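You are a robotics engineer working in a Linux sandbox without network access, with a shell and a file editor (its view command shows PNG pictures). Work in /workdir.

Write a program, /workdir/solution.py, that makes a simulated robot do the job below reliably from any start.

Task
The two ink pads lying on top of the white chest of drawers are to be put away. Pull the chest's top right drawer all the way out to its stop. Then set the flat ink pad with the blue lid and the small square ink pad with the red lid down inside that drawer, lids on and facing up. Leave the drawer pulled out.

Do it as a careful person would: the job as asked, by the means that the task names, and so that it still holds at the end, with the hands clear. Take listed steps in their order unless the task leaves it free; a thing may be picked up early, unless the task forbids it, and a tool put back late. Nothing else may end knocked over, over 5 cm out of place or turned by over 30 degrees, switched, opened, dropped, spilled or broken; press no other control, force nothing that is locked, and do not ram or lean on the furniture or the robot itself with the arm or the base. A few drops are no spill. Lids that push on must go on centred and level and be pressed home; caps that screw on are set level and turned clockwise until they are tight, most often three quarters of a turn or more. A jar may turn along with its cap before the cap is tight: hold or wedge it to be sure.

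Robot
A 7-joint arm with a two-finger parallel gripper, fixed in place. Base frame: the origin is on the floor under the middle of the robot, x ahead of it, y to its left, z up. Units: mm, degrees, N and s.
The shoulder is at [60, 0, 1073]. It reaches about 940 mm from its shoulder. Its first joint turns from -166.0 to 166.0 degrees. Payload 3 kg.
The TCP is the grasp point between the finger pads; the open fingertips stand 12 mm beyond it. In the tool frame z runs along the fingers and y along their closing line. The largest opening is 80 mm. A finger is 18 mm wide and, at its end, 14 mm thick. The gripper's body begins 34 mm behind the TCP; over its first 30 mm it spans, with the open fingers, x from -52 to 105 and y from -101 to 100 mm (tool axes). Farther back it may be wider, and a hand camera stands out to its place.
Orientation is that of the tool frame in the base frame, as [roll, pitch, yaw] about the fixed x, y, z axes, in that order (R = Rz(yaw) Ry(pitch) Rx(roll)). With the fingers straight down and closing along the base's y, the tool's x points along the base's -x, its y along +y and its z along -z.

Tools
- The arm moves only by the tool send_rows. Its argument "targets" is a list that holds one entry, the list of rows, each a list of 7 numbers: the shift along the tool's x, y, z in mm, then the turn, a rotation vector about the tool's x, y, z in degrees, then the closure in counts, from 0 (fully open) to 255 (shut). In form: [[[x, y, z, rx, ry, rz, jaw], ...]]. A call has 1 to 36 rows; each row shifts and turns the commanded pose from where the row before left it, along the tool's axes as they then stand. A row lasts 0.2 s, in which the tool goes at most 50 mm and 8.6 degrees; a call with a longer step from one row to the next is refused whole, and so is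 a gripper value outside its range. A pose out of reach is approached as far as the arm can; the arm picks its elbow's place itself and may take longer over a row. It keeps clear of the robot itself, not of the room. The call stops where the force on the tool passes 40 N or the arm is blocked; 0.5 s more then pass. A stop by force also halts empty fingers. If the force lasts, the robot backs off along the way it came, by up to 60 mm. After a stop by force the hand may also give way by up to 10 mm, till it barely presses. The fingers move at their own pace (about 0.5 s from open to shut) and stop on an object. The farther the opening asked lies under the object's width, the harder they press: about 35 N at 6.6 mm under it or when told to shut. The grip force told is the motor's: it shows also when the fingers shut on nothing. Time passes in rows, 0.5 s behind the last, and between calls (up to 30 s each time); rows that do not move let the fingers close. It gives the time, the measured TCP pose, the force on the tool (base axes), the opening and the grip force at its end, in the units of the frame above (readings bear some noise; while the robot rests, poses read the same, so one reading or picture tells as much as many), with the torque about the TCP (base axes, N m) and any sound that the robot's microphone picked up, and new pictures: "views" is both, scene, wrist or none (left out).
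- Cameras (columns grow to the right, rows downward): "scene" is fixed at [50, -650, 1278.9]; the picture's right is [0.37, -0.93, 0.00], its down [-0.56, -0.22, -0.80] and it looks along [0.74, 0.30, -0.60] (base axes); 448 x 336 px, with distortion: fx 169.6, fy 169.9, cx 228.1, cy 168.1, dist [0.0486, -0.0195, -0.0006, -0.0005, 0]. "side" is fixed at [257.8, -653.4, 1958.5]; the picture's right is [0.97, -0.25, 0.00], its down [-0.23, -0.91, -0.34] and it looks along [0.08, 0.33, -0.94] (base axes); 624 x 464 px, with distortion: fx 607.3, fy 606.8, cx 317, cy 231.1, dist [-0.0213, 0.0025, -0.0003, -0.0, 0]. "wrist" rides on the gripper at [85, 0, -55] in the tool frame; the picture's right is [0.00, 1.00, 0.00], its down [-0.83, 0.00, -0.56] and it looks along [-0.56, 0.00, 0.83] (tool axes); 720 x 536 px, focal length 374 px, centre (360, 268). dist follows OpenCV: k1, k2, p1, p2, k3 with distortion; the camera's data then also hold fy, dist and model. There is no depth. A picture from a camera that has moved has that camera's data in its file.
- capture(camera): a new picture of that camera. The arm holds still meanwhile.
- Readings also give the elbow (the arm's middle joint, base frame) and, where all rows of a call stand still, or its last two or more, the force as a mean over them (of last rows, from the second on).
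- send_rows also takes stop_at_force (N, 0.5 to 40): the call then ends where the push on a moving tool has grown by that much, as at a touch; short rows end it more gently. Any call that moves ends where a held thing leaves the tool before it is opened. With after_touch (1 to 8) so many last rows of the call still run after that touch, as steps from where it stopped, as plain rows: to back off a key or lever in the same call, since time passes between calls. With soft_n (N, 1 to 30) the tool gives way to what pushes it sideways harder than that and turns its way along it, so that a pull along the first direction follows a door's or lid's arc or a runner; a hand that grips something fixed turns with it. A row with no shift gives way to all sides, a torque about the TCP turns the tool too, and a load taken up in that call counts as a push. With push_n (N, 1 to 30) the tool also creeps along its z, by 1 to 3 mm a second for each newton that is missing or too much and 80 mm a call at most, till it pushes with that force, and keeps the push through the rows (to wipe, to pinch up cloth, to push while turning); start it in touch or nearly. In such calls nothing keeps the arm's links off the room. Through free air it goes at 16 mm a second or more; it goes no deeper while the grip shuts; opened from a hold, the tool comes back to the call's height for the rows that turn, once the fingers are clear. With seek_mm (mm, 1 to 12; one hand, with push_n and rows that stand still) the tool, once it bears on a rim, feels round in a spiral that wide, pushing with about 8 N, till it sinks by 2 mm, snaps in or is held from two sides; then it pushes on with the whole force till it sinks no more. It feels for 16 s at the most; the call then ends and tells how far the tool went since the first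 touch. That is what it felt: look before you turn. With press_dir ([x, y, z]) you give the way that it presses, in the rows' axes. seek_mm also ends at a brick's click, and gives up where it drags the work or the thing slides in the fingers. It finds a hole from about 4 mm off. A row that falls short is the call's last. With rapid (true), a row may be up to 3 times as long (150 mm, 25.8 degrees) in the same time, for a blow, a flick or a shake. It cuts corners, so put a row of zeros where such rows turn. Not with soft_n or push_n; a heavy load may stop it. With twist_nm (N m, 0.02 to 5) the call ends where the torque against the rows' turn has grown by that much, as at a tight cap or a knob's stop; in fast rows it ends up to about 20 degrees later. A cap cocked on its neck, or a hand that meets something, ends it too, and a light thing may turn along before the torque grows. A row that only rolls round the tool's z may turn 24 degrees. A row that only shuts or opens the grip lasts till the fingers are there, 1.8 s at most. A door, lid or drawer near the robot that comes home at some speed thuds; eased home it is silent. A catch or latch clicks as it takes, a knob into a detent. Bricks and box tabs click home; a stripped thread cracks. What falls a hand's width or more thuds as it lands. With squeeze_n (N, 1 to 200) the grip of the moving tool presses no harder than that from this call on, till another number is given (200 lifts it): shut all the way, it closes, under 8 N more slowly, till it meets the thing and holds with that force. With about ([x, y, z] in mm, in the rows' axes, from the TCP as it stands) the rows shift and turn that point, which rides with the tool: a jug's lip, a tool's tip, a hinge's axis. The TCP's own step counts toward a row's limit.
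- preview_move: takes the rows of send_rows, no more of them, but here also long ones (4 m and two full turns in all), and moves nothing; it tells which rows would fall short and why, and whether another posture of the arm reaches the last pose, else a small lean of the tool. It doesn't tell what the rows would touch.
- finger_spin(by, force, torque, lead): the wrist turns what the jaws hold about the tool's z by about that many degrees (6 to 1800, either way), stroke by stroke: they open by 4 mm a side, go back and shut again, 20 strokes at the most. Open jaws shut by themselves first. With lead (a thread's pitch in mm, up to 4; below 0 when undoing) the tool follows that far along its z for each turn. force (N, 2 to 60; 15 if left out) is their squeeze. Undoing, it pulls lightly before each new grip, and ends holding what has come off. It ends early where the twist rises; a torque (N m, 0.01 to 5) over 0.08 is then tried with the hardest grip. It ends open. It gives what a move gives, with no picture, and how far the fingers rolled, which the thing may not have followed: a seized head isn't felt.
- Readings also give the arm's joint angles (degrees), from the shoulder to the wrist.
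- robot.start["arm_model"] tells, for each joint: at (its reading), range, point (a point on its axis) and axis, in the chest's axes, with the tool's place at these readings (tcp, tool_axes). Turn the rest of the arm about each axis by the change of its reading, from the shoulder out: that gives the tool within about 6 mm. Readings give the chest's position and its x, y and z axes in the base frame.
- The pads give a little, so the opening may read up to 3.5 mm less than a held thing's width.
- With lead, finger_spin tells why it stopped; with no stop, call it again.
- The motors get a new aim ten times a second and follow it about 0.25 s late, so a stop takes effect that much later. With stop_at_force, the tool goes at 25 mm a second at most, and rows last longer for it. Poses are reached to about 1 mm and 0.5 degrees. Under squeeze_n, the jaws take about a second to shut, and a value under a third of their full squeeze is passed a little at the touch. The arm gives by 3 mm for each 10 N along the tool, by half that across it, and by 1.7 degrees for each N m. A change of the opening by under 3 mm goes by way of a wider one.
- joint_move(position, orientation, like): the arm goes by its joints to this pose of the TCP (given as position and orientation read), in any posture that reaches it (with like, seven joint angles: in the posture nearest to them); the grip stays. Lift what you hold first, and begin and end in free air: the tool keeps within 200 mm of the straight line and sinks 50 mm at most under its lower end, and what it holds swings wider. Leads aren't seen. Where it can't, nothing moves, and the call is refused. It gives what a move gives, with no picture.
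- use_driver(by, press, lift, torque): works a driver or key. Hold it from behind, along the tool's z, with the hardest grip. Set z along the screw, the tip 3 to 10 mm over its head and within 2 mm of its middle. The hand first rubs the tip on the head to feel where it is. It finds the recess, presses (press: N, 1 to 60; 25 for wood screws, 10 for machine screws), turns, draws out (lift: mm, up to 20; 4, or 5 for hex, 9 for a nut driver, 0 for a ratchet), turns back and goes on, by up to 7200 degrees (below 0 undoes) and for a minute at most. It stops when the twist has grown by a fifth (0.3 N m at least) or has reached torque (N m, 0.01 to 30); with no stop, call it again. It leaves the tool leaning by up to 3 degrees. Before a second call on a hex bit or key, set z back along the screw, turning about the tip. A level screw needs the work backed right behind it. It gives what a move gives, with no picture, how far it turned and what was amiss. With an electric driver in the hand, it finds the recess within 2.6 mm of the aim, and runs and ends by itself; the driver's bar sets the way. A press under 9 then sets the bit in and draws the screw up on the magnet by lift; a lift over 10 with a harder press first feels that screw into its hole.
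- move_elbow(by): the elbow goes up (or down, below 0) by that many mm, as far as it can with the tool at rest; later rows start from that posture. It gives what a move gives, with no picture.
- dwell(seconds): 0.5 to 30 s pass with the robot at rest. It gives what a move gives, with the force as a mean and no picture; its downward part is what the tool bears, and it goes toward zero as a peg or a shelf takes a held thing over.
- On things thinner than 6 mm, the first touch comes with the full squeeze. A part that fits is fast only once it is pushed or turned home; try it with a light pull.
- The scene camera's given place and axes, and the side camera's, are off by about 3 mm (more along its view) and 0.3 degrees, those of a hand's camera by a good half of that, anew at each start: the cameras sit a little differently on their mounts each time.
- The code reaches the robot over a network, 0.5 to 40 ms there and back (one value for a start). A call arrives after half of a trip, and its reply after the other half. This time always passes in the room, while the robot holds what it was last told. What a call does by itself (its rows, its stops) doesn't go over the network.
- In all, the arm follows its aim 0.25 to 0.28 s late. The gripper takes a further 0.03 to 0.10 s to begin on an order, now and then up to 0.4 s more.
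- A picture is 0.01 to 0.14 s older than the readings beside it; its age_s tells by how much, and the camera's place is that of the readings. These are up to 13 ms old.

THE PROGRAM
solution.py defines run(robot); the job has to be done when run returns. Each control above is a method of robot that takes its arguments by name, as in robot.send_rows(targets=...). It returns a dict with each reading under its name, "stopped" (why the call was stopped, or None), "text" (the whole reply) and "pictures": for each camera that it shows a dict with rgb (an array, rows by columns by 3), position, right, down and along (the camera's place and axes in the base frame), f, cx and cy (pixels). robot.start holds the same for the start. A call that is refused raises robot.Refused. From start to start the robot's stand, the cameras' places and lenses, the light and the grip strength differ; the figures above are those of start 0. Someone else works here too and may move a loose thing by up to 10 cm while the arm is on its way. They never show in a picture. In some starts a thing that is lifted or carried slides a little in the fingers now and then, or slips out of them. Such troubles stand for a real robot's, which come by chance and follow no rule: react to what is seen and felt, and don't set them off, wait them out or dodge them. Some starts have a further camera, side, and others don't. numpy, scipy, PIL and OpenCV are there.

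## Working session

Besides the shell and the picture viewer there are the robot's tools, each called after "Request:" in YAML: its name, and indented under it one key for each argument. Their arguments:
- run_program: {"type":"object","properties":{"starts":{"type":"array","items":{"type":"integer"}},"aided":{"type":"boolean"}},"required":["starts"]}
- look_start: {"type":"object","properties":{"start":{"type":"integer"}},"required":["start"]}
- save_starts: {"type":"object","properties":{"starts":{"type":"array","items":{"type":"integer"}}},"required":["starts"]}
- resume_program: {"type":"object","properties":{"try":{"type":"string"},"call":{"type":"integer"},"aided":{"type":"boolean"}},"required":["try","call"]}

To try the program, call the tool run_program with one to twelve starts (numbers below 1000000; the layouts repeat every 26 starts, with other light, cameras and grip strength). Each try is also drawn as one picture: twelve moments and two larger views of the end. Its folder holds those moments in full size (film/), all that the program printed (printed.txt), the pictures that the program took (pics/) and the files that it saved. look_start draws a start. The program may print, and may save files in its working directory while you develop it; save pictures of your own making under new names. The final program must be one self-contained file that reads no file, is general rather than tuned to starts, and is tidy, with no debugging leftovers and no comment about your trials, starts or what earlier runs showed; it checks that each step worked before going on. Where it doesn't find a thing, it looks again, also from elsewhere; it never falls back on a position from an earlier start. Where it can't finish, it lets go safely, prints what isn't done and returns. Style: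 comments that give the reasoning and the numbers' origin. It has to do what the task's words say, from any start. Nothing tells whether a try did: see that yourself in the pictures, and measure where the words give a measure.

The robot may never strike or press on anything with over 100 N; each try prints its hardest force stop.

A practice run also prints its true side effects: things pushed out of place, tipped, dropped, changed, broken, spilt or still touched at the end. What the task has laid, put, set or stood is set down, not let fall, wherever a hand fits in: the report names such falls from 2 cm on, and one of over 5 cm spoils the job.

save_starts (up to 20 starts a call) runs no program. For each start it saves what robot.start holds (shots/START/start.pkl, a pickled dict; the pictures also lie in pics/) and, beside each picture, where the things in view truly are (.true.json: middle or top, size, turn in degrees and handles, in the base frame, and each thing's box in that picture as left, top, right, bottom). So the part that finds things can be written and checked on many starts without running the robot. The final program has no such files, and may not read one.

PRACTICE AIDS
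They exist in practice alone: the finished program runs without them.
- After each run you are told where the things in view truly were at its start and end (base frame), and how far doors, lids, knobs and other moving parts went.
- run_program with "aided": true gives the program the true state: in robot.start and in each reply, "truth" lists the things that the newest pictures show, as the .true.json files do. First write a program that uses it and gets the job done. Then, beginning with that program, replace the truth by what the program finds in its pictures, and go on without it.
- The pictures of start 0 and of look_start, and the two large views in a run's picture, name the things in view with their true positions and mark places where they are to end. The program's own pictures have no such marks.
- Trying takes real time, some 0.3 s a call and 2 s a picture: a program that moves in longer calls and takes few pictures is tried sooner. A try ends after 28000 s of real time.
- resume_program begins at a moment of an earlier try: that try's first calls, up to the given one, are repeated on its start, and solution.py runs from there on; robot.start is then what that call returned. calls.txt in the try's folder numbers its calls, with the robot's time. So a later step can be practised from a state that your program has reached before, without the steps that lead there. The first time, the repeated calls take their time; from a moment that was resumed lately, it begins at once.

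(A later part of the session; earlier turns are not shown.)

Request:
run_program:
  starts: [100,101,102,103,104,105,106,107,108,109,110,111]
  aided: false

```text
start 100: the program ran to its end; ended at 272 s after 158 calls; force stops 0; side effects: none; picture: runs/021_start100/film.png
truly, at the start (base frame, mm): top right craft chest drawer middle [827.0, -84.0, 735.0], slid to 0.0 (shut 0.0, open 343.0); blue ink pad middle [722.0, 290.0, 867.0], turned -90.0 degrees; red ink cube middle [720.0, 20.0, 867.0], turned -90.0 degrees; red ink cube lid middle [720.0, 20.0, 874.0], turned -90.0 degrees
truly, at the end (base frame, mm): top right craft chest drawer middle [484.0, -84.0, 735.0], slid to 343.0 (shut 0.0, open 343.0); blue ink pad middle [432.0, -12.0, 707.0], turned 0.0 degrees; top right craft chest drawer inside top [541.0, -84.0, 699.0], turned -90.0 degrees; red ink cube middle [456.0, -108.0, 707.0], turned -91.0 degrees; red ink cube lid middle [456.0, -108.0, 714.0], turned -90.0 degrees; blue ink pad lid middle [432.0, -12.0, 713.0], turned 0.0 degrees; orange ink pad lid middle [526.0, -144.0, 713.0], turned -93.0 degrees; pink ink pad lid middle [526.0, -22.0, 713.0], turned -87.0 degrees; kitchen scale tare button middle [737.0, -189.0, 879.0], slid to -0.0 (shut 0.0, open 2.0); orange ink pad middle [526.0, -144.0, 707.0], turned -93.0 degrees; pink ink pad middle [526.0, -22.0, 707.0], turned -87.0 degrees; purple ink pad lid middle [626.0, -144.0, 713.0], turned -87.0 degrees; brown ink pad lid middle [626.0, -22.0, 713.0], turned -90.0 degrees; purple ink pad middle [626.0, -144.0, 707.0], turned -87.0 degrees; brown ink pad middle [626.0, -22.0, 707.0], turned -90.0 degrees; kitchen scale middle [820.0, -130.0,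 869.0], turned -87.0 degrees
truly, parts that move: top right craft chest drawer slides from 0 (shut) to 343 (open) mm: 0 at the start, 0 to 343 on the way, 343 at the end; kitchen scale tare button slides from 0 (shut) to 2 (open) mm: -0 at the start, -0 to -0 on the way, -0 at the end; second right craft chest drawer slides from 0 (shut) to 343 (open) mm: 0 at the start, 0 to 0 on the way, 0 at the end; stamp press lid turns from 0 (shut) to 178 (open) degrees: -0 at the start, -0 to -0 on the way, -0 at the end; top left craft chest drawer slides from 0 (shut) to 343 (open) mm: 0 at the start, 0 to 0 on the way, 0 at the end; third right craft chest drawer slides from 0 (shut) to 343 (open) mm: 0 at the start, 0 to 0 on the way, 0 at the end; second left craft chest drawer slides from 0 (shut) to 343 (open) mm: 0 at the start, 0 to 0 on the way, 0 at the end
Trying again: a move was stopped: stopped in row 2: the held thing left the tool; the commanded pose is now the measured one.
Trying again: the lid of the red ink pad came loose in the grip.
Both ink pads lie in the drawer, and the drawer is out at its stop.

start 101: the program ran to its end; ended at 232 s after 131 calls; force stops 0; side effects: none; picture: runs/021_start101/film.png
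truly, at the start (base frame, mm): top right craft chest drawer middle [680.0, 561.0, 735.0], slid to 0.0 (shut 0.0, open 343.0); blue ink pad middle [341.0, 752.0, 867.0], turned -45.0 degrees; red ink cube middle [530.0, 559.0, 867.0], turned -45.0 degrees
truly, at the end (base frame, mm): top right craft chest drawer middle [437.0, 318.0, 735.0], slid to 343.0 (shut 0.0, open 343.0); blue ink pad middle [349.0, 332.0, 707.0], turned 45.0 degrees; top right craft chest drawer inside top [477.0, 359.0, 699.0], turned -45.0 degrees; red ink cube middle [427.0, 271.0, 707.0], turned -45.0 degrees; red ink cube lid middle [427.0, 271.0, 713.0], turned -45.0 degrees; blue ink pad lid middle [349.0, 332.0, 713.0], turned 45.0 degrees; pink ink pad lid middle [423.0, 392.0, 713.0], turned -42.0 degrees; orange ink pad lid middle [509.0, 305.0, 713.0], turned -48.0 degrees; kitchen scale tare button middle [690.0, 423.0, 879.0], slid to -0.0 (shut 0.0, open 2.0); pink ink pad middle [423.0, 392.0, 707.0], turned -42.0 degrees; orange ink pad middle [509.0, 305.0, 707.0], turned -48.0 degrees; brown ink pad lid middle [494.0, 462.0, 713.0], turned -45.0 degrees; purple ink pad lid middle [580.0, 376.0, 713.0], turned -42.0 degrees; brown ink pad middle [494.0, 462.0, 707.0], turned -45.0 degrees; purple ink pad middle [580.0, 376.0, 707.0], turned -42.0 degrees; kitchen scale middle [707.0, 523.0, 869.0], turned -42.0 degrees
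truly, parts that move: top right craft chest drawer slides from 0 (shut) to 343 (open) mm: 0 at the start, 0 to 343 on the way, 343 at the end; kitchen scale tare button slides from 0 (shut) to 2 (open) mm: -0 at the start, -0 to -0 on the way, -0 at the end; second right craft chest drawer slides from 0 (shut) to 343 (open) mm: 0 at the start, 0 to 0 on the way, 0 at the end; stamp press lid turns from 0 (shut) to 178 (open) degrees: -0 at the start, -0 to -0 on the way, -0 at the end; top left craft chest drawer slides from 0 (shut) to 343 (open) mm: 0 at the start, 0 to 0 on the way, 0 at the end; third right craft chest drawer slides from 0 (shut) to 343 (open) mm: 0 at the start, 0 to 0 on the way, 0 at the end; second left craft chest drawer slides from 0 (shut) to 343 (open) mm: 0 at the start, 0 to 0 on the way, 0 at the end
Both ink pads lie in the drawer, and the drawer is out at its stop.

start 102: the program ran to its end; ended at 268 s after 161 calls; force stops 0; side effects: none; picture: runs/021_start102/film.png
truly, at the start (base frame, mm): top right craft chest drawer middle [715.0, 596.0, 735.0], slid to 0.0 (shut 0.0, open 343.0); blue ink pad middle [376.0, 787.0, 867.0], turned -45.0 degrees; red ink cube middle [565.0, 594.0, 867.0], turned -45.0 degrees; kitchen scale tare button middle [726.0, 458.0, 879.0], slid to -0.0 (shut 0.0, open 2.0)
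truly, at the end (base frame, mm): top right craft chest drawer middle [472.0, 354.0, 735.0], slid to 343.0 (shut 0.0, open 343.0); blue ink pad middle [386.0, 367.0, 707.0], turned 45.0 degrees; top right craft chest drawer inside top [513.0, 394.0, 699.0], turned -45.0 degrees; red ink cube middle [466.0, 314.0, 707.0], turned -45.0 degrees; red ink cube lid middle [466.0, 314.0, 713.0], turned -45.0 degrees; blue ink pad lid middle [386.0, 367.0, 713.0], turned 45.0 degrees; orange ink pad lid middle [544.0, 341.0, 713.0], turned -48.0 degrees; pink ink pad lid middle [458.0, 427.0, 713.0], turned -42.0 degrees; kitchen scale tare button middle [726.0, 458.0, 879.0], slid to -0.0 (shut 0.0, open 2.0); orange ink pad middle [544.0, 341.0, 707.0], turned -48.0 degrees; pink ink pad middle [458.0, 427.0, 707.0], turned -42.0 degrees; purple ink pad lid middle [615.0, 412.0, 713.0], turned -42.0 degrees; brown ink pad lid middle [529.0, 498.0, 713.0], turned -45.0 degrees; purple ink pad middle [615.0, 412.0, 707.0], turned -42.0 degrees; brown ink pad middle [529.0, 498.0, 707.0], turned -45.0 degrees; kitchen scale middle [742.0, 559.0, 869.0], turned -42.0 degrees
truly, parts that move: top right craft chest drawer slides from 0 (shut) to 343 (open) mm: 0 at the start, 0 to 343 on the way, 343 at the end; kitchen scale tare button slides from 0 (shut) to 2 (open) mm: -0 at the start, -0 to -0 on the way, -0 at the end; second right craft chest drawer slides from 0 (shut) to 343 (open) mm: 0 at the start, 0 to 0 on the way, 0 at the end; stamp press lid turns from 0 (shut) to 178 (open) degrees: -0 at the start, -0 to -0 on the way, -0 at the end; top left craft chest drawer slides from 0 (shut) to 343 (open) mm: 0 at the start, 0 to 0 on the way, 0 at the end; third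 right craft chest drawer slides from 0 (shut) to 343 (open) mm: 0 at the start, 0 to 0 on the way, 0 at the end; second left craft chest drawer slides from 0 (shut) to 343 (open) mm: 0 at the start, 0 to 0 on the way, 0 at the end
Both ink pads lie in the drawer, and the drawer is out at its stop.

start 103: the program ran to its end; ended at 225 s after 126 calls; force stops 0; side effects: none; picture: runs/021_start103/film.png
truly, at the start (base frame, mm): top right craft chest drawer middle [750.0, 561.0, 735.0], slid to 0.0 (shut 0.0, open 343.0); blue ink pad middle [412.0, 752.0, 867.0], turned -45.0 degrees; red ink cube middle [601.0, 559.0, 867.0], turned -45.0 degrees
truly, at the end (base frame, mm): top right craft chest drawer middle [508.0, 318.0, 735.0], slid to 343.0 (shut 0.0, open 343.0); blue ink pad middle [418.0, 333.0, 707.0], turned 45.0 degrees; top right craft chest drawer inside top [548.0, 359.0, 699.0], turned -45.0 degrees; red ink cube middle [500.0, 278.0, 707.0], turned -45.0 degrees; red ink cube lid middle [500.0, 278.0, 713.0], turned -45.0 degrees; blue ink pad lid middle [418.0, 333.0, 713.0], turned 45.0 degrees; pink ink pad lid middle [494.0, 392.0, 713.0], turned -42.0 degrees; orange ink pad lid middle [580.0, 305.0, 713.0], turned -48.0 degrees; kitchen scale tare button middle [761.0, 423.0, 879.0], slid to -0.0 (shut 0.0, open 2.0); pink ink pad middle [494.0, 392.0, 707.0], turned -42.0 degrees; orange ink pad middle [580.0, 305.0, 707.0], turned -48.0 degrees; brown ink pad lid middle [564.0, 462.0, 713.0], turned -45.0 degrees; purple ink pad lid middle [650.0, 376.0, 713.0], turned -42.0 degrees; brown ink pad middle [564.0, 462.0, 707.0], turned -45.0 degrees; purple ink pad middle [650.0, 376.0, 707.0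], turned -42.0 degrees; kitchen scale middle [778.0, 523.0, 869.0], turned -42.0 degrees
truly, parts that move: top right craft chest drawer slides from 0 (shut) to 343 (open) mm: 0 at the start, 0 to 343 on the way, 343 at the end; kitchen scale tare button slides from 0 (shut) to 2 (open) mm: -0 at the start, -0 to -0 on the way, -0 at the end; second right craft chest drawer slides from 0 (shut) to 343 (open) mm: 0 at the start, 0 to 0 on the way, 0 at the end; stamp press lid turns from 0 (shut) to 178 (open) degrees: -0 at the start, -0 to -0 on the way, -0 at the end; top left craft chest drawer slides from 0 (shut) to 343 (open) mm: 0 at the start, 0 to 0 on the way, 0 at the end; third right craft chest drawer slides from 0 (shut) to 343 (open) mm: 0 at the start, 0 to 0 on the way, 0 at the end; spray bottle trigger turns from 0 (shut) to 20 (open) degrees: -0 at the start, -0 to -0 on the way, -0 at the end; second left craft chest drawer slides from 0 (shut) to 343 (open) mm: 0 at the start, 0 to 0 on the way, 0 at the end
Both ink pads lie in the drawer, and the drawer is out at its stop.

start 104: the program ran to its end; ended at 237 s after 128 calls; force stops 0; side effects: none; picture: runs/021_start104/film.png
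truly, at the start (base frame, mm): top right craft chest drawer middle [490.0, -680.0, 735.0], slid to 0.0 (shut 0.0, open 343.0); blue ink pad middle [681.0, -341.0, 867.0], turned -135.0 degrees; red ink cube middle [488.0, -530.0, 867.0], turned -135.0 degrees; gift box lid middle [46.0, -767.0, 816.0], turned -129.0 degrees; gift box middle [46.0, -767.0, 800.0], turned -129.0 degrees; green ink pad lid middle [-177.0, -742.0, 794.0], turned -135.0 degrees; green ink pad middle [-177.0, -742.0, 787.0], turned -135.0 degrees
truly, at the end (base frame, mm): top right craft chest drawer middle [248.0, -437.0, 735.0], slid to 343.0 (shut 0.0, open 343.0); blue ink pad middle [260.0, -350.0, 707.0], turned -45.0 degrees; top right craft chest drawer inside top [288.0, -477.0, 699.0], turned -135.0 degrees; red ink cube middle [200.0, -426.0, 707.0], turned -135.0 degrees; red ink cube lid middle [200.0, -426.0, 713.0], turned -135.0 degrees; blue ink pad lid middle [260.0, -350.0, 713.0], turned -45.0 degrees; orange ink pad lid middle [235.0, -509.0, 713.0], turned -138.0 degrees; pink ink pad lid middle [321.0, -423.0, 713.0], turned -132.0 degrees; kitchen scale tare button middle [352.0, -690.0, 879.0], slid to -0.0 (shut 0.0, open 2.0); orange ink pad middle [235.0, -509.0, 707.0], turned -138.0 degrees; pink ink pad middle [321.0, -423.0, 707.0], turned -132.0 degrees; purple ink pad lid middle [305.0, -580.0, 713.0], turned -132.0 degrees; brown ink pad lid middle [392.0, -493.0, 713.0], turned -135.0 degrees; purple ink pad middle [305.0, -580.0, 707.0], turned -132.0 degrees; brown ink pad middle [392.0, -493.0, 707.0], turned -135.0 degrees; kitchen scale middle [453.0, -707.0, 869.0], turned -132.0 degrees
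truly, parts that move: top right craft chest drawer slides from 0 (shut) to 343 (open) mm: 0 at the start, 0 to 343 on the way, 343 at the end; kitchen scale tare button slides from 0 (shut) to 2 (open) mm: -0 at the start, -0 to -0 on the way, -0 at the end; second right craft chest drawer slides from 0 (shut) to 343 (open) mm: 0 at the start, 0 to 0 on the way, 0 at the end; stamp press lid turns from 0 (shut) to 178 (open) degrees: -0 at the start, -0 to -0 on the way, -0 at the end; top left craft chest drawer slides from 0 (shut) to 343 (open) mm: 0 at the start, 0 to 0 on the way, 0 at the end; third right craft chest drawer slides from 0 (shut) to 343 (open) mm: 0 at the start, 0 to 0 on the way, 0 at the end; second left craft chest drawer slides from 0 (shut) to 343 (open) mm: 0 at the start, 0 to 0 on the way, 0 at the end
Trying again: the blue ink pad is not firm in the fingers.
Both ink pads lie in the drawer, and the drawer is out at its stop.

start 105: the program ran to its end; ended at 269 s after 159 calls; force stops 0; side effects: none; picture: runs/021_start105/film.png
truly, at the start (base frame, mm): top right craft chest drawer middle [715.0, 596.0, 735.0], slid to 0.0 (shut 0.0, open 343.0); blue ink pad middle [376.0, 787.0, 867.0], turned -45.0 degrees; red ink cube middle [566.0, 594.0, 867.0], turned -45.0 degrees; red ink cube lid middle [566.0, 594.0, 874.0], turned -45.0 degrees; blue ink pad lid middle [376.0, 787.0, 874.0], turned -45.0 degrees; bundle of envelopes middle [552.0, 735.0, 867.0], turned -41.0 degrees; kitchen scale tare button middle [726.0, 458.0, 879.0], slid to -0.0 (shut 0.0, open 2.0)
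truly, at the end (base frame, mm): top right craft chest drawer middle [472.0, 354.0, 735.0], slid to 343.0 (shut 0.0, open 343.0); blue ink pad middle [385.0, 368.0, 707.0], turned 45.0 degrees; top right craft chest drawer inside top [513.0, 394.0, 699.0], turned -45.0 degrees; red ink cube middle [464.0, 310.0, 707.0], turned -45.0 degrees; red ink cube lid middle [464.0, 310.0, 713.0], turned -45.0 degrees; blue ink pad lid middle [385.0, 368.0, 713.0], turned 45.0 degrees; orange ink pad lid middle [544.0, 341.0, 713.0], turned -48.0 degrees; pink ink pad lid middle [458.0, 427.0, 713.0], turned -42.0 degrees; kitchen scale tare button middle [726.0, 458.0, 879.0], slid to -0.0 (shut 0.0, open 2.0); orange ink pad middle [544.0, 341.0, 707.0], turned -48.0 degrees; pink ink pad middle [458.0, 427.0, 707.0], turned -42.0 degrees; purple ink pad lid middle [615.0, 412.0, 713.0], turned -42.0 degrees; brown ink pad lid middle [529.0, 498.0, 713.0], turned -45.0 degrees; purple ink pad middle [615.0, 412.0, 707.0], turned -42.0 degrees; brown ink pad middle [529.0, 498.0, 707.0], turned -45.0 degrees; kitchen scale middle [742.0, 559.0, 869.0], turned -42.0 degrees
truly, parts that move: top right craft chest drawer slides from 0 (shut) to 343 (open) mm: 0 at the start, 0 to 343 on the way, 343 at the end; kitchen scale tare button slides from 0 (shut) to 2 (open) mm: -0 at the start, -0 to -0 on the way, -0 at the end; second right craft chest drawer slides from 0 (shut) to 343 (open) mm: 0 at the start, 0 to 0 on the way, 0 at the end; stamp press lid turns from 0 (shut) to 178 (open) degrees: -0 at the start, -0 to -0 on the way, -0 at the end; top left craft chest drawer slides from 0 (shut) to 343 (open) mm: 0 at the start, 0 to 0 on the way, 0 at the end; third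 right craft chest drawer slides from 0 (shut) to 343 (open) mm: 0 at the start, 0 to 0 on the way, 0 at the end; second left craft chest drawer slides from 0 (shut) to 343 (open) mm: 0 at the start, 0 to 0 on the way, 0 at the end
Trying again: a move was stopped: stopped in row 7: the held thing left the tool; the commanded pose is now the measured one.
Both ink pads lie in the drawer, and the drawer is out at its stop.

start 106: the program ran to its end; ended at 209 s after 113 calls; force stops 0; side effects: none; picture: runs/021_start106/film.png
truly, at the start (base frame, mm): top right craft chest drawer middle [827.0, -84.0, 735.0], slid to 0.0 (shut 0.0, open 343.0); blue ink pad middle [722.0, 290.0, 867.0], turned -90.0 degrees; red ink cube middle [720.0, 20.0, 867.0], turned -90.0 degrees; red ink cube lid middle [720.0, 20.0, 874.0], turned -90.0 degrees; blue ink pad lid middle [722.0, 290.0, 874.0], turned -90.0 degrees
truly, at the end (base frame, mm): top right craft chest drawer middle [484.0, -84.0, 735.0], slid to 343.0 (shut 0.0, open 343.0); blue ink pad middle [430.0, -14.0, 707.0], turned -1.0 degrees; top right craft chest drawer inside top [541.0, -84.0, 699.0], turned -90.0 degrees; red ink cube middle [449.0, -111.0, 707.0], turned -90.0 degrees; red ink cube lid middle [449.0, -111.0, 713.0], turned -90.0 degrees; blue ink pad lid middle [430.0, -14.0, 713.0], turned -1.0 degrees; orange ink pad lid middle [526.0, -144.0, 713.0], turned -93.0 degrees; pink ink pad lid middle [526.0, -22.0, 713.0], turned -87.0 degrees; kitchen scale tare button middle [737.0, -189.0, 879.0], slid to -0.0 (shut 0.0, open 2.0); orange ink pad middle [526.0, -144.0, 707.0], turned -93.0 degrees; pink ink pad middle [526.0, -22.0, 707.0], turned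 -87.0 degrees; purple ink pad lid middle [626.0, -144.0, 713.0], turned -87.0 degrees; brown ink pad lid middle [626.0, -22.0, 713.0], turned -90.0 degrees; purple ink pad middle [626.0, -144.0, 707.0], turned -87.0 degrees; brown ink pad middle [626.0, -22.0, 707.0], turned -90.0 degrees; kitchen scale middle [820.0, -130.0, 869.0], turned -87.0 degrees
truly, parts that move: top right craft chest drawer slides from 0 (shut) to 343 (open) mm: 0 at the start, 0 to 343 on the way, 343 at the end; kitchen scale tare button slides from 0 (shut) to 2 (open) mm: -0 at the start, -0 to -0 on the way, -0 at the end; second right craft chest drawer slides from 0 (shut) to 343 (open) mm: 0 at the start, 0 to 0 on the way, 0 at the end; stamp press lid turns from 0 (shut) to 178 (open) degrees: -0 at the start, -0 to -0 on the way, -0 at the end; top left craft chest drawer slides from 0 (shut) to 343 (open) mm: 0 at the start, 0 to 0 on the way, 0 at the end; third right craft chest drawer slides from 0 (shut) to 343 (open) mm: 0 at the start, 0 to 0 on the way, 0 at the end; second left craft chest drawer slides from 0 (shut) to 343 (open) mm: 0 at the start, 0 to 0 on the way, 0 at the end
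Both ink pads lie in the drawer, and the drawer is out at its stop.

start 107: the program ran to its end; ended at 227 s after 131 calls; force stops 0; side effects: none; picture: runs/021_start107/film.png
truly, at the start (base frame, mm): top right craft chest drawer middle [680.0, 561.0, 735.0], slid to 0.0 (shut 0.0, open 343.0); blue ink pad middle [341.0, 752.0, 867.0], turned -45.0 degrees; red ink cube middle [530.0, 559.0, 867.0], turned -45.0 degrees; blue ink pad lid middle [341.0, 752.0, 874.0], turned -45.0 degrees
truly, at the end (base frame, mm): top right craft chest drawer middle [437.0, 318.0, 735.0], slid to 343.0 (shut 0.0, open 343.0); blue ink pad middle [348.0, 331.0, 707.0], turned 45.0 degrees; top right craft chest drawer inside top [477.0, 359.0, 699.0], turned -45.0 degrees; red ink cube lid middle [422.0, 271.0, 713.0], turned -44.0 degrees; blue ink pad lid middle [348.0, 331.0, 713.0], turned 45.0 degrees; orange ink pad lid middle [509.0, 305.0, 713.0], turned -48.0 degrees; pink ink pad lid middle [423.0, 392.0, 713.0], turned -42.0 degrees; kitchen scale tare button middle [690.0, 423.0, 879.0], slid to -0.0 (shut 0.0, open 2.0); orange ink pad middle [509.0, 305.0, 707.0], turned -48.0 degrees; pink ink pad middle [423.0, 392.0, 707.0], turned -42.0 degrees; purple ink pad lid middle [580.0, 376.0, 713.0], turned -42.0 degrees; brown ink pad lid middle [494.0, 462.0, 713.0], turned -45.0 degrees; purple ink pad middle [580.0, 376.0, 707.0], turned -42.0 degrees; brown ink pad middle [494.0, 462.0, 707.0], turned -45.0 degrees; kitchen scale middle [707.0, 523.0, 869.0], turned -42.0 degrees
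truly, parts that move: top right craft chest drawer slides from 0 (shut) to 343 (open) mm: 0 at the start, 0 to 343 on the way, 343 at the end; kitchen scale tare button slides from 0 (shut) to 2 (open) mm: -0 at the start, -0 to -0 on the way, -0 at the end; second right craft chest drawer slides from 0 (shut) to 343 (open) mm: 0 at the start, 0 to 0 on the way, 0 at the end; stamp press lid turns from 0 (shut) to 178 (open) degrees: -0 at the start, -0 to -0 on the way, -0 at the end; top left craft chest drawer slides from 0 (shut) to 343 (open) mm: 0 at the start, 0 to 0 on the way, 0 at the end; third right craft chest drawer slides from 0 (shut) to 343 (open) mm: 0 at the start, 0 to 0 on the way, 0 at the end; spray bottle trigger turns from 0 (shut) to 20 (open) degrees: -0 at the start, -0 to -0 on the way, -0 at the end; second left craft chest drawer slides from 0 (shut) to 343 (open) mm: 0 at the start, 0 to 0 on the way, 0 at the end
Both ink pads lie in the drawer, and the drawer is out at its stop.

start 108: the program ran to its end; ended at 220 s after 123 calls; force stops 0; side effects: none; picture: runs/021_start108/film.png
truly, at the start (base frame, mm): top right craft chest drawer middle [490.0, -680.0, 735.0], slid to 0.0 (shut 0.0, open 343.0); blue ink pad middle [681.0, -341.0, 867.0], turned -135.0 degrees; red ink cube middle [488.0, -530.0, 867.0], turned -135.0 degrees
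truly, at the end (base frame, mm): top right craft chest drawer middle [248.0, -437.0, 735.0], slid to 343.0 (shut 0.0, open 343.0); blue ink pad middle [260.0, -350.0, 707.0], turned -45.0 degrees; top right craft chest drawer inside top [288.0, -477.0, 699.0], turned -135.0 degrees; red ink cube lid middle [210.0, -434.0, 713.0], turned -135.0 degrees; blue ink pad lid middle [260.0, -350.0, 713.0], turned -45.0 degrees; orange ink pad lid middle [235.0, -509.0, 713.0], turned -138.0 degrees; pink ink pad lid middle [321.0, -423.0, 713.0], turned -132.0 degrees; kitchen scale tare button middle [352.0, -690.0, 879.0], slid to -0.0 (shut 0.0, open 2.0); orange ink pad middle [235.0, -509.0, 707.0], turned -138.0 degrees; pink ink pad middle [321.0, -423.0, 707.0], turned -132.0 degrees; purple ink pad lid middle [306.0, -580.0, 713.0], turned -132.0 degrees; brown ink pad lid middle [392.0, -493.0, 713.0], turned -135.0 degrees; purple ink pad middle [306.0, -580.0, 707.0], turned -132.0 degrees; brown ink pad middle [392.0, -493.0, 707.0], turned -135.0 degrees; kitchen scale middle [453.0, -707.0, 869.0], turned -132.0 degrees; bundle of envelopes middle [629.0, -516.0, 867.0], turned -131.0 degrees
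truly, parts that move: top right craft chest drawer slides from 0 (shut) to 343 (open) mm: 0 at the start, 0 to 343 on the way, 343 at the end; kitchen scale tare button slides from 0 (shut) to 2 (open) mm: -0 at the start, -0 to -0 on the way, -0 at the end; second right craft chest drawer slides from 0 (shut) to 343 (open) mm: 0 at the start, 0 to 0 on the way, 0 at the end; stamp press lid turns from 0 (shut) to 178 (open) degrees: -0 at the start, -0 to -0 on the way, -0 at the end; top left craft chest drawer slides from 0 (shut) to 343 (open) mm: 0 at the start, 0 to 0 on the way, 0 at the end; third right craft chest drawer slides from 0 (shut) to 343 (open) mm: 0 at the start, 0 to 0 on the way, 0 at the end; second left craft chest drawer slides from 0 (shut) to 343 (open) mm: 0 at the start, 0 to 0 on the way, 0 at the end
Both ink pads lie in the drawer, and the drawer is out at its stop.

start 109: the program ran to its end; ended at 291 s after 188 calls; force stops 0; side effects: none; picture: runs/021_start109/film.png
truly, at the start (base frame, mm): top right craft chest drawer middle [715.0, 596.0, 735.0], slid to 0.0 (shut 0.0, open 343.0); blue ink pad middle [376.0, 787.0, 867.0], turned -45.0 degrees; red ink cube middle [566.0, 594.0, 867.0], turned -45.0 degrees; red ink cube lid middle [566.0, 594.0, 874.0], turned -45.0 degrees; blue ink pad lid middle [376.0, 787.0, 874.0], turned -45.0 degrees
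truly, at the end (base frame, mm): top right craft chest drawer middle [472.0, 354.0, 735.0], slid to 343.0 (shut 0.0, open 343.0); blue ink pad middle [382.0, 367.0, 707.0], turned 45.0 degrees; top right craft chest drawer inside top [513.0, 394.0, 699.0], turned -45.0 degrees; red ink cube lid middle [463.0, 312.0, 713.0], turned -45.0 degrees; blue ink pad lid middle [382.0, 367.0, 713.0], turned 45.0 degrees; pink ink pad lid middle [458.0, 427.0, 713.0], turned -42.0 degrees; orange ink pad lid middle [544.0, 341.0, 713.0], turned -48.0 degrees; kitchen scale tare button middle [726.0, 458.0, 879.0], slid to -0.0 (shut 0.0, open 2.0); pink ink pad middle [458.0, 427.0, 707.0], turned -42.0 degrees; orange ink pad middle [544.0, 341.0, 707.0], turned -48.0 degrees; brown ink pad lid middle [529.0, 498.0, 713.0], turned -45.0 degrees; purple ink pad lid middle [615.0, 411.0, 713.0], turned -42.0 degrees; brown ink pad middle [529.0, 498.0, 707.0], turned -45.0 degrees; purple ink pad middle [615.0, 411.0, 707.0], turned -42.0 degrees; kitchen scale middle [742.0, 559.0, 869.0], turned -42.0 degrees; bundle of envelopes middle [552.0, 735.0, 867.0], turned -41.0 degrees
truly, parts that move: top right craft chest drawer slides from 0 (shut) to 343 (open) mm: 0 at the start, 0 to 343 on the way, 343 at the end; kitchen scale tare button slides from 0 (shut) to 2 (open) mm: -0 at the start, -0 to -0 on the way, -0 at the end; second right craft chest drawer slides from 0 (shut) to 343 (open) mm: 0 at the start, 0 to 0 on the way, 0 at the end; stamp press lid turns from 0 (shut) to 178 (open) degrees: -0 at the start, -0 to -0 on the way, -0 at the end; top left craft chest drawer slides from 0 (shut) to 343 (open) mm: 0 at the start, 0 to 0 on the way, 0 at the end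; third right craft chest drawer slides from 0 (shut) to 343 (open) mm: 0 at the start, 0 to 0 on the way, 0 at the end; second left craft chest drawer slides from 0 (shut) to 343 (open) mm: 0 at the start, 0 to 0 on the way, 0 at the end
Both ink pads lie in the drawer, and the drawer is out at its stop.

start 110: the program ran to its end; ended at 236 s after 133 calls; force stops 0; side effects: none; picture: runs/021_start110/film.png
truly, at the start (base frame, mm): top right craft chest drawer middle [827.0, -84.0, 735.0], slid to 0.0 (shut 0.0, open 343.0); blue ink pad middle [723.0, 290.0, 867.0], turned -90.0 degrees; gift box lid middle [575.0, -460.0, 816.0], turned -84.0 degrees
truly, at the end (base frame, mm): top right craft chest drawer middle [484.0, -84.0, 735.0], slid to 343.0 (shut 0.0, open 343.0); blue ink pad middle [430.0, -12.0, 707.0], turned 0.0 degrees; top right craft chest drawer inside top [541.0, -84.0, 699.0], turned -90.0 degrees; red ink cube middle [447.0, -108.0, 707.0], turned -90.0 degrees; red ink cube lid middle [447.0, -108.0, 713.0], turned -90.0 degrees; blue ink pad lid middle [430.0, -12.0, 713.0], turned 0.0 degrees; orange ink pad lid middle [526.0, -144.0, 713.0], turned -93.0 degrees; pink ink pad lid middle [526.0, -22.0, 713.0], turned -87.0 degrees; kitchen scale tare button middle [737.0, -190.0, 879.0], slid to -0.0 (shut 0.0, open 2.0); orange ink pad middle [526.0, -144.0, 707.0], turned -93.0 degrees; pink ink pad middle [526.0, -22.0, 707.0], turned -87.0 degrees; purple ink pad lid middle [626.0, -144.0, 713.0], turned -87.0 degrees; brown ink pad lid middle [626.0, -22.0, 713.0], turned -90.0 degrees; purple ink pad middle [626.0, -144.0, 707.0], turned -87.0 degrees; brown ink pad middle [626.0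, -22.0, 707.0], turned -90.0 degrees; kitchen scale middle [820.0, -130.0, 869.0], turned -87.0 degrees
truly, parts that move: top right craft chest drawer slides from 0 (shut) to 343 (open) mm: 0 at the start, 0 to 343 on the way, 343 at the end; kitchen scale tare button slides from 0 (shut) to 2 (open) mm: -0 at the start, -0 to -0 on the way, -0 at the end; second right craft chest drawer slides from 0 (shut) to 343 (open) mm: 0 at the start, 0 to 0 on the way, 0 at the end; stamp press lid turns from 0 (shut) to 178 (open) degrees: -0 at the start, -0 to -0 on the way, -0 at the end; top left craft chest drawer slides from 0 (shut) to 343 (open) mm: 0 at the start, 0 to 0 on the way, 0 at the end; third right craft chest drawer slides from 0 (shut) to 343 (open) mm: 0 at the start, 0 to 0 on the way, 0 at the end; second left craft chest drawer slides from 0 (shut) to 343 (open) mm: 0 at the start, 0 to 0 on the way, 0 at the end
Trying again: the red ink pad is not firm in the fingers.
Both ink pads lie in the drawer, and the drawer is out at its stop.

start 111: the program ran to its end; ended at 234 s after 135 calls; force stops 0; side effects: none; picture: runs/021_start111/film.png
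truly, at the start (base frame, mm): top right craft chest drawer middle [609.0, 632.0, 735.0], slid to 0.0 (shut 0.0, open 343.0); blue ink pad middle [270.0, 822.0, 867.0], turned -45.0 degrees; red ink cube lid middle [459.0, 630.0, 874.0], turned -45.0 degrees
truly, at the end (base frame, mm): top right craft chest drawer middle [366.0, 389.0, 735.0], slid to 343.0 (shut 0.0, open 343.0); blue ink pad middle [278.0, 404.0, 707.0], turned 45.0 degrees; top right craft chest drawer inside top [406.0, 429.0, 699.0], turned -45.0 degrees; red ink cube middle [355.0, 349.0, 707.0], turned -45.0 degrees; red ink cube lid middle [355.0, 349.0, 713.0], turned -45.0 degrees; blue ink pad lid middle [278.0, 404.0, 713.0], turned 45.0 degrees; pink ink pad lid middle [352.0, 463.0, 713.0], turned -42.0 degrees; orange ink pad lid middle [438.0, 376.0, 713.0], turned -48.0 degrees; kitchen scale tare button middle [620.0, 494.0, 879.0], slid to -0.0 (shut 0.0, open 2.0); pink ink pad middle [352.0, 463.0, 707.0], turned -42.0 degrees; orange ink pad middle [438.0, 376.0, 707.0], turned -48.0 degrees; brown ink pad lid middle [423.0, 533.0, 713.0], turned -45.0 degrees; purple ink pad lid middle [509.0, 447.0, 713.0], turned -42.0 degrees; brown ink pad middle [423.0, 533.0, 707.0], turned -45.0 degrees; purple ink pad middle [509.0, 447.0, 707.0], turned -42.0 degrees; kitchen scale middle [636.0, 594.0, 869.0], turned -42.0 degrees
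truly, parts that move: top right craft chest drawer slides from 0 (shut) to 343 (open) mm: 0 at the start, 0 to 343 on the way, 343 at the end; kitchen scale tare button slides from 0 (shut) to 2 (open) mm: -0 at the start, -0 to -0 on the way, -0 at the end; second right craft chest drawer slides from 0 (shut) to 343 (open) mm: 0 at the start, 0 to 0 on the way, 0 at the end; top left craft chest drawer slides from 0 (shut) to 343 (open) mm: 0 at the start, 0 to 0 on the way, 0 at the end; third right craft chest drawer slides from 0 (shut) to 343 (open) mm: 0 at the start, 0 to 0 on the way, 0 at the end; stamp press lid turns from 0 (shut) to 178 (open) degrees: -0 at the start, -0 to -0 on the way, -0 at the end; second left craft chest drawer slides from 0 (shut) to 343 (open) mm: 0 at the start, 0 to 0 on the way, 0 at the end
Both ink pads lie in the drawer, and the drawer is out at its stop.
```

View /workdir/runs/021_start100/film.png

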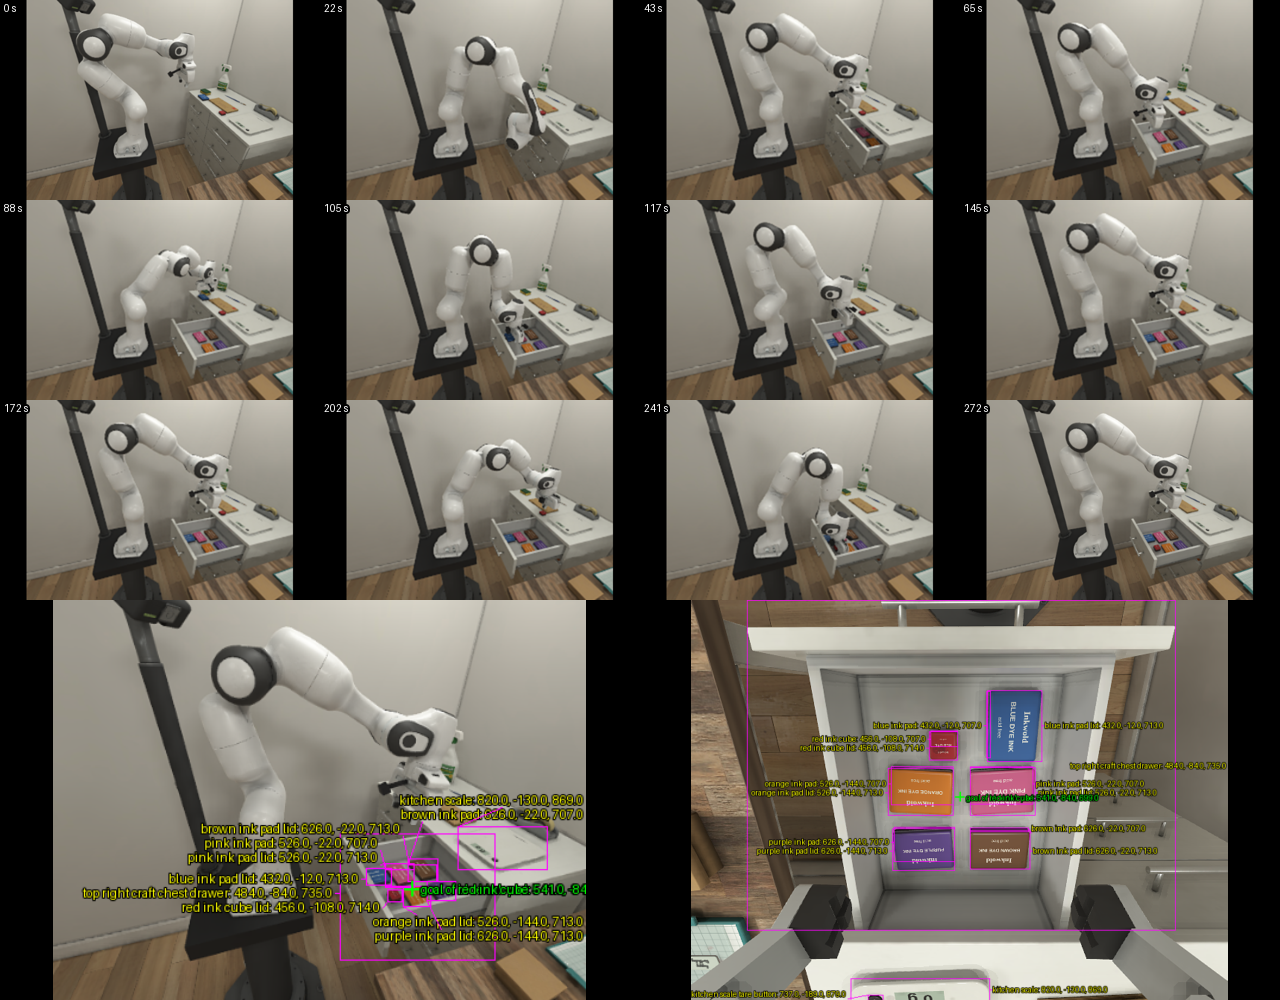

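```bash
cd /workdir && ls runs/021_start100 runs/021_start100/pics | head -80; cat runs/021_start100/printed.txt; sed -n 80,160p runs/021_start100/calls.txt | cut -c1-220
```

```text
runs/021_start100:
calls.txt
film
film.png
pics
printed.txt
solution.py

runs/021_start100/pics:
000_scene.json
000_scene.png
000_side.json
000_side.png
000_wrist.json
000_wrist.png
002_wrist.json
002_wrist.png
005_wrist.json
005_wrist.png
007_wrist.json
007_wrist.png
010_wrist.json
010_wrist.png
029_wrist.json
029_wrist.png
043_wrist.json
043_wrist.png
047_wrist.json
047_wrist.png
050_wrist.json
050_wrist.png
052_wrist.json
052_wrist.png
062_wrist.json
062_wrist.png
069_wrist.json
069_wrist.png
078_wrist.json
078_wrist.png
092_wrist.json
092_wrist.png
095_wrist.json
095_wrist.png
098_wrist.json
098_wrist.png
100_wrist.json
100_wrist.png
113_wrist.json
113_wrist.png
116_wrist.json
116_wrist.png
118_wrist.json
118_wrist.png
134_wrist.json
134_wrist.png
136_wrist.json
136_wrist.png
145_wrist.json
145_wrist.png
147_wrist.json
147_wrist.png
151_wrist.json
151_wrist.png
159_wrist.json
159_wrist.png
165_wrist.json
165_wrist.png
172_wrist.json
172_wrist.png
184_wrist.json
184_wrist.png
189_wrist.json
189_wrist.png
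Trying again: a move was stopped: stopped in row 2: the held thing left the tool; the commanded pose is now the measured one.
Trying again: the lid of the red ink pad came loose in the grip.
Both ink pads lie in the drawer, and the drawer is out at its stop.
80 152.1 s send_rows
81 153.2 s send_rows
82 154.1 s send_rows
83 157.0 s send_rows
84 157.7 s send_rows
85 158.6 s send_rows
86 160.5 s send_rows
87 161.2 s send_rows
88 162.3 s send_rows
89 163.1 s send_rows
90 164.6 s send_rows
91 165.3 s send_rows
92 171.6 s send_rows
93 172.3 s send_rows
94 178.1 s send_rows
95 178.8 s send_rows
96 180.1 s send_rows
97 181.0 s send_rows
98 181.7 s send_rows
99 182.4 s send_rows
100 185.4 s send_rows
101 186.1 s send_rows
102 187.0 s send_rows
103 188.1 s send_rows
104 189.0 s send_rows
105 190.1 s send_rows
106 191.0 s send_rows
107 191.8 s send_rows
108 193.3 s send_rows
109 194.0 s send_rows
110 196.1 s send_rows
111 196.8 s send_rows
112 198.1 s send_rows
113 199.0 s send_rows
114 200.7 s send_rows
115 201.6 s send_rows
116 202.7 s send_rows
117 203.4 s send_rows
118 204.9 s send_rows
119 205.7 s send_rows
120 211.9 s send_rows
121 212.6 s send_rows
122 218.6 s send_rows
123 219.3 s send_rows
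124 220.0 s send_rows
125 221.2 s send_rows
126 222.1 s send_rows
127 225.0 s send_rows
128 225.7 s send_rows
129 227.2 s send_rows
130 228.1 s send_rows
131 228.8 s send_rows
132 229.6 s send_rows
133 230.3 s send_rows
134 232.8 s send_rows
135 234.3 s send_rows
136 235.0 s send_rows
137 235.7 s send_rows
138 241.4 s send_rows
139 242.3 s send_rows
140 244.6 s send_rows
141 245.6 s send_rows
142 246.3 s send_rows
143 247.0 s send_rows
144 247.8 s send_rows
145 249.0 s send_rows
146 251.1 s send_rows
147 251.8 s send_rows
148 255.9 s send_rows
149 257.2 s send_rows
150 259.4 s send_rows
151 260.5 s send_rows
152 261.2 s send_rows
153 261.9 s send_rows
154 262.6 s send_rows
155 263.7 s send_rows
156 269.3 s send_rows
157 271.3 s joint_move
158 272.0 s send_rows
```

```bash
cd /workdir && cp solution.py dev/final_021.py && md5sum solution.py && cat dev/build.sh && ls dev && cat dev/tail*.py 2>/dev/null | head -80; cat dev/lg.sh
```

```text
3e952a547b24e3ff4fd9e364234f6cfc  solution.py
#!/bin/bash
cd /workdir; cat src/[a-f]_*.py > solution.py; [ "$1" = dev ] && cat dev/tail.py >> solution.py; python3 -c "import ast;ast.parse(open('solution.py').read())"; wc -l solution.py
base.py
build.sh
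exp1.py
exp2.py
exp3.py
final_021.py
geo.py
kin.py
lg.sh
lib.py
m_scene_0.png
m_scene_18.png
m_scene_9.png
m_side_0.png
m_side_18.png
m_side_9.png
m_wrist_0.png
m_wrist_18.png
m_wrist_9.png
mkexp.sh
mkexp2.sh
mont.py
o1.txt
o2.txt
rep.py
show.py
sum2.sh
t1.py
t2.py
t3.py
t4.py
t5.py
t6.py
t7.py
t8.py
tail.py
truth.py
v.png


# ---- development logging
import functools, sys
np.set_printoptions(precision=1, suppress=True, linewidth=220)
_LOG = []; _N = [0]
def _fmt(x):
    if isinstance(x, Lid): return f"Lid({x.top},{heading_of(x.axes[:,0]):.1f},tilt {np.degrees(np.arccos(np.clip(x.axes[2,2],-1,1))):.1f})"
    if isinstance(x, Pad): return x.name[:3]
    if isinstance(x, (View, Job, Arm)) or callable(x): return ""
    if isinstance(x, np.ndarray): return str(x) if x.size < 5 else ""
    if isinstance(x, (tuple, list)): return "(" + " ".join(map(_fmt, x)) + ")"
    if isinstance(x, float): return f"{x:.1f}"
    if isinstance(x, Frame): return f"F({x.origin[:2]},{x.heading:.2f})"
    return str(x)
def _wrap(owner, name):
    f = getattr(owner, name)
    @functools.wraps(f)
    def g(*a, **k):
        try:
            r = f(*a, **k)
        except Exception as e:
            _LOG.append(f"* @{_N[0]} {name}{_fmt(a)} !! {e}"); raise
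        _LOG.append(f"* @{_N[0]} {name}{_fmt(a)} -> {_fmt(r)}" + (f" travel {a[0].travel:.1f}" if 'pull' in name else "") + (f" {_fmt(a[0].arm.frame)}" if name in ('find_chest','survey') else "") + (f" rel {a[0].arm.axes.T@(r.top-a[0].arm.point)}" if name=='held_lid' else ""))
        return r
    setattr(owner, name, g)
for _n in list(vars(Job)):
    if not _n.startswith('_') and _n not in ('surface', 'hand_fits', 'look_down', 'clutter', 'within_box', 'places_to_look', 'spot_lid'): _wrap(Job, _n)
_pg = plan_grasp
def plan_grasp(*a):
    r = _pg(*a); _LOG.append(f"* plan -> {_fmt(r)}"); return r
class _Spy:
    def __init__(s, robot): s.r = robot; s.start = robot.start; s.Refused = robot.Refused; s.n = 0; s.job = None
    def __getattr__(s, name):
        f = getattr(s.r, name)
        def g(**k):
            l = f(**k); s.n += 1; _N[0] = s.n
            fr = _JOB[0].arm.frame
            o = {x: k[x] for x in k if x not in ('targets', 'press_dir', 'camera', 'position', 'orientation', 'like')}
            t = ""
            for th in (l.get('truth') or []):
                if th['name'].startswith(('blue ink', 'red ink')): t += f" [{th['name'].replace(' ink pad','').replace(' ink cube','')} {fr.from_base(th['centre'])}]"
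            if 'position' in l:
                _LOG.append(f"{s.n} {name[:4]} {len(k['targets'][0]) if 'targets' in k else ''} {o or ''} t{l['time']} p{fr.from_base(l['position'])} F{l['force']} op {l['opening']} q{np.round(l['joint angles']).astype(int)} e{np.round(fr.from_base(l['elbow'])).astype(int)} {(l['stopped'] or '')[:90]} {l.get('heard','')}{t}")
            return l
        return g
_JOB = []
_init = Job.__init__
def _init2(s, robot): _JOB[:] = [s]; _init(s, robot)
Job.__init__ = _init2
_run = run
def run(robot):
    try: _run(_Spy(robot))
    finally: open('log.txt', 'w').write("\n".join(_LOG) + "\n")
#!/bin/bash
# lg.sh RUN FROM TO : calls FROM..TO of the log, shortened
awk -v a=$2 -v b=$3 '{n=($1=="*")?substr($2,2)+0:$1+0; if($2=="plan")n=m; m=n; if(n>=a&&n<=b)print}' /workdir/runs/$1/log.txt | sed -E "s/ send / /; s/stopped in row ([0-9]+): the force on the tool changed.{0,45}/TOUCH \1 /; s/\{'stop_at_force': ([0-9]+)\}/feel\1/; s/\{'views': 'wrist'\}/look/; s/ +/ /g" | sed -E "${4:-s/ \[(blue|red).*//}" | cut -c1-230
```

```bash
cd /workdir && cat > solution.py <<'EOF'
def run(robot):
    r = robot.send_rows(targets=[[[0,0,0,0,0,0,0]]], views="wrist")
    for t in r.get("truth") or []:
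        if "ink" in t["name"]:
            print(t)
EOF
```

```text
(no output)
```

Request:
resume_program:
  try: "021_start100"
  call: 158
  aided: true

```text
start 100: the program ran to its end; ended at 267 s after 1 calls; force stops 2, the hardest at 40 N; side effects: none; picture: runs/022_start100/film.png
truly, at the start (base frame, mm): top right craft chest drawer middle [827.0, -84.0, 735.0], slid to 0.0 (shut 0.0, open 343.0); blue ink pad middle [722.0, 290.0, 867.0], turned -90.0 degrees; red ink cube middle [720.0, 20.0, 867.0], turned -90.0 degrees; red ink cube lid middle [720.0, 20.0, 874.0], turned -90.0 degrees
truly, at the end (base frame, mm): top right craft chest drawer middle [486.0, -84.0, 735.0], slid to 340.9 (shut 0.0, open 343.0); blue ink pad middle [721.0, 287.0, 867.0], turned -87.0 degrees; top right craft chest drawer inside top [543.0, -84.0, 699.0], turned -90.0 degrees; red ink cube middle [458.0, -139.0, 707.0], turned -90.0 degrees; red ink cube lid middle [458.0, -139.0, 713.0], turned -90.0 degrees; orange ink pad lid middle [528.0, -144.0, 713.0], turned -93.0 degrees; pink ink pad lid middle [528.0, -22.0, 713.0], turned -87.0 degrees; kitchen scale tare button middle [737.0, -189.0, 879.0], slid to -0.0 (shut 0.0, open 2.0); orange ink pad middle [528.0, -144.0, 707.0], turned -93.0 degrees; pink ink pad middle [528.0, -22.0, 707.0], turned -87.0 degrees; purple ink pad lid middle [628.0, -144.0, 713.0], turned -87.0 degrees; brown ink pad lid middle [628.0, -22.0, 713.0], turned -90.0 degrees; purple ink pad middle [628.0, -144.0, 707.0], turned -87.0 degrees; brown ink pad middle [628.0, -22.0, 707.0], turned -90.0 degrees; kitchen scale middle [820.0, -130.0, 869.0], turned -87.0 degrees; bundle of envelopes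 middle [810.0, 130.0, 867.0], turned -86.0 degrees
truly, parts that move: top right craft chest drawer slides from 0 (shut) to 343 (open) mm: 0 at the start, 0 to 343 on the way, 340.9 at the end; kitchen scale tare button slides from 0 (shut) to 2 (open) mm: -0 at the start, -0 to -0 on the way, -0 at the end; second right craft chest drawer slides from 0 (shut) to 343 (open) mm: 0 at the start, 0 to 0 on the way, 0 at the end; stamp press lid turns from 0 (shut) to 178 (open) degrees: -0 at the start, -0 to -0 on the way, -0 at the end; top left craft chest drawer slides from 0 (shut) to 343 (open) mm: 0 at the start, 0 to 0 on the way, 0 at the end; third right craft chest drawer slides from 0 (shut) to 343 (open) mm: 0 at the start, 0 to 0 on the way, 0 at the end; second left craft chest drawer slides from 0 (shut) to 343 (open) mm: 0 at the start, 0 to 0 on the way, 0 at the end
{'name': 'blue ink pad', 'centre': [721.0, 287.0, 867.0], 'size': [94.0, 68.0, 15.0], 'yaw': -87.0, 'tilt': 0, 'foot_top_z': [860.0, 875.0]}
{'name': 'red ink cube', 'centre': [458.0, -139.0, 707.0], 'size': [38.0, 38.0, 15.0], 'yaw': -90.0, 'tilt': 0, 'foot_top_z': [699.0, 714.0]}
{'name': 'red ink cube lid', 'centre': [458.0, -139.0, 713.0], 'size': [38.0, 38.0, 12.0], 'yaw': -90.0, 'tilt': 0, 'foot_top_z': [707.0, 719.0]}
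{'name': 'orange ink pad lid', 'centre': [528.0, -144.0, 713.0], 'size': [94.0, 68.0, 12.0], 'yaw': -93.0, 'tilt': 0, 'foot_top_z': [707.0, 719.0]}
{'name': 'pink ink pad lid', 'centre': [528.0, -22.0, 713.0], 'size': [94.0, 68.0, 12.0], 'yaw': -87.0, 'tilt': 0, 'foot_top_z': [707.0, 719.0]}
{'name': 'orange ink pad', 'centre': [528.0, -144.0, 707.0], 'size': [94.0, 68.0, 15.0], 'yaw': -93.0, 'tilt': 0, 'foot_top_z': [699.0, 714.0]}
{'name': 'pink ink pad', 'centre': [528.0, -22.0, 707.0], 'size': [94.0, 68.0, 15.0], 'yaw': -87.0, 'tilt': 0, 'foot_top_z': [699.0, 714.0]}
{'name': 'purple ink pad lid', 'centre': [628.0, -144.0, 713.0], 'size': [94.0, 68.0, 12.0], 'yaw': -87.0, 'tilt': 0, 'foot_top_z': [707.0, 719.0]}
{'name': 'brown ink pad lid', 'centre': [628.0, -22.0, 713.0], 'size': [94.0, 68.0, 12.0], 'yaw': -90.0, 'tilt': 0, 'foot_top_z': [707.0, 719.0]}
{'name': 'purple ink pad', 'centre': [628.0, -144.0, 707.0], 'size': [94.0, 68.0, 15.0], 'yaw': -87.0, 'tilt': 0, 'foot_top_z': [699.0, 714.0]}
{'name': 'brown ink pad', 'centre': [628.0, -22.0, 707.0], 'size': [94.0, 68.0, 15.0], 'yaw': -90.0, 'tilt': 0, 'foot_top_z': [699.0, 714.0]}
```

```bash
cd /workdir && dev/build.sh dev
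```

```text
1179 solution.py
```

Request:
run_program:
  starts: [100]
  aided: true

```text
start 100: the program ran to its end; ended at 206 s after 115 calls; force stops 0; side effects: none; picture: runs/023_start100/film.png
truly, at the start (base frame, mm): top right craft chest drawer middle [827.0, -84.0, 735.0], slid to 0.0 (shut 0.0, open 343.0); blue ink pad middle [722.0, 290.0, 867.0], turned -90.0 degrees; red ink cube middle [720.0, 20.0, 867.0], turned -90.0 degrees; red ink cube lid middle [720.0, 20.0, 874.0], turned -90.0 degrees
truly, at the end (base frame, mm): top right craft chest drawer middle [484.0, -84.0, 735.0], slid to 343.0 (shut 0.0, open 343.0); blue ink pad middle [433.0, -11.0, 707.0], turned 0.0 degrees; top right craft chest drawer inside top [541.0, -84.0, 699.0], turned -90.0 degrees; red ink cube middle [457.0, -110.0, 707.0], turned -90.0 degrees; red ink cube lid middle [457.0, -110.0, 713.0], turned -90.0 degrees; blue ink pad lid middle [433.0, -11.0, 713.0], turned 0.0 degrees; orange ink pad lid middle [526.0, -144.0, 713.0], turned -93.0 degrees; pink ink pad lid middle [526.0, -22.0, 713.0], turned -87.0 degrees; kitchen scale tare button middle [737.0, -189.0, 879.0], slid to -0.0 (shut 0.0, open 2.0); orange ink pad middle [526.0, -144.0, 707.0], turned -93.0 degrees; pink ink pad middle [526.0, -22.0, 707.0], turned -87.0 degrees; purple ink pad lid middle [626.0, -144.0, 713.0], turned -87.0 degrees; brown ink pad lid middle [626.0, -22.0, 713.0], turned -90.0 degrees; purple ink pad middle [626.0, -144.0, 707.0], turned -87.0 degrees; brown ink pad middle [626.0, -22.0, 707.0], turned -90.0 degrees; kitchen scale middle [820.0, -130.0, 869.0], turned -87.0 degrees
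truly, parts that move: top right craft chest drawer slides from 0 (shut) to 343 (open) mm: 0 at the start, 0 to 343 on the way, 343 at the end; kitchen scale tare button slides from 0 (shut) to 2 (open) mm: -0 at the start, -0 to -0 on the way, -0 at the end; second right craft chest drawer slides from 0 (shut) to 343 (open) mm: 0 at the start, 0 to 0 on the way, 0 at the end; stamp press lid turns from 0 (shut) to 178 (open) degrees: -0 at the start, -0 to -0 on the way, -0 at the end; top left craft chest drawer slides from 0 (shut) to 343 (open) mm: 0 at the start, 0 to 0 on the way, 0 at the end; third right craft chest drawer slides from 0 (shut) to 343 (open) mm: 0 at the start, 0 to 0 on the way, 0 at the end; second left craft chest drawer slides from 0 (shut) to 343 (open) mm: 0 at the start, 0 to 0 on the way, 0 at the end
Both ink pads lie in the drawer, and the drawer is out at its stop.
```

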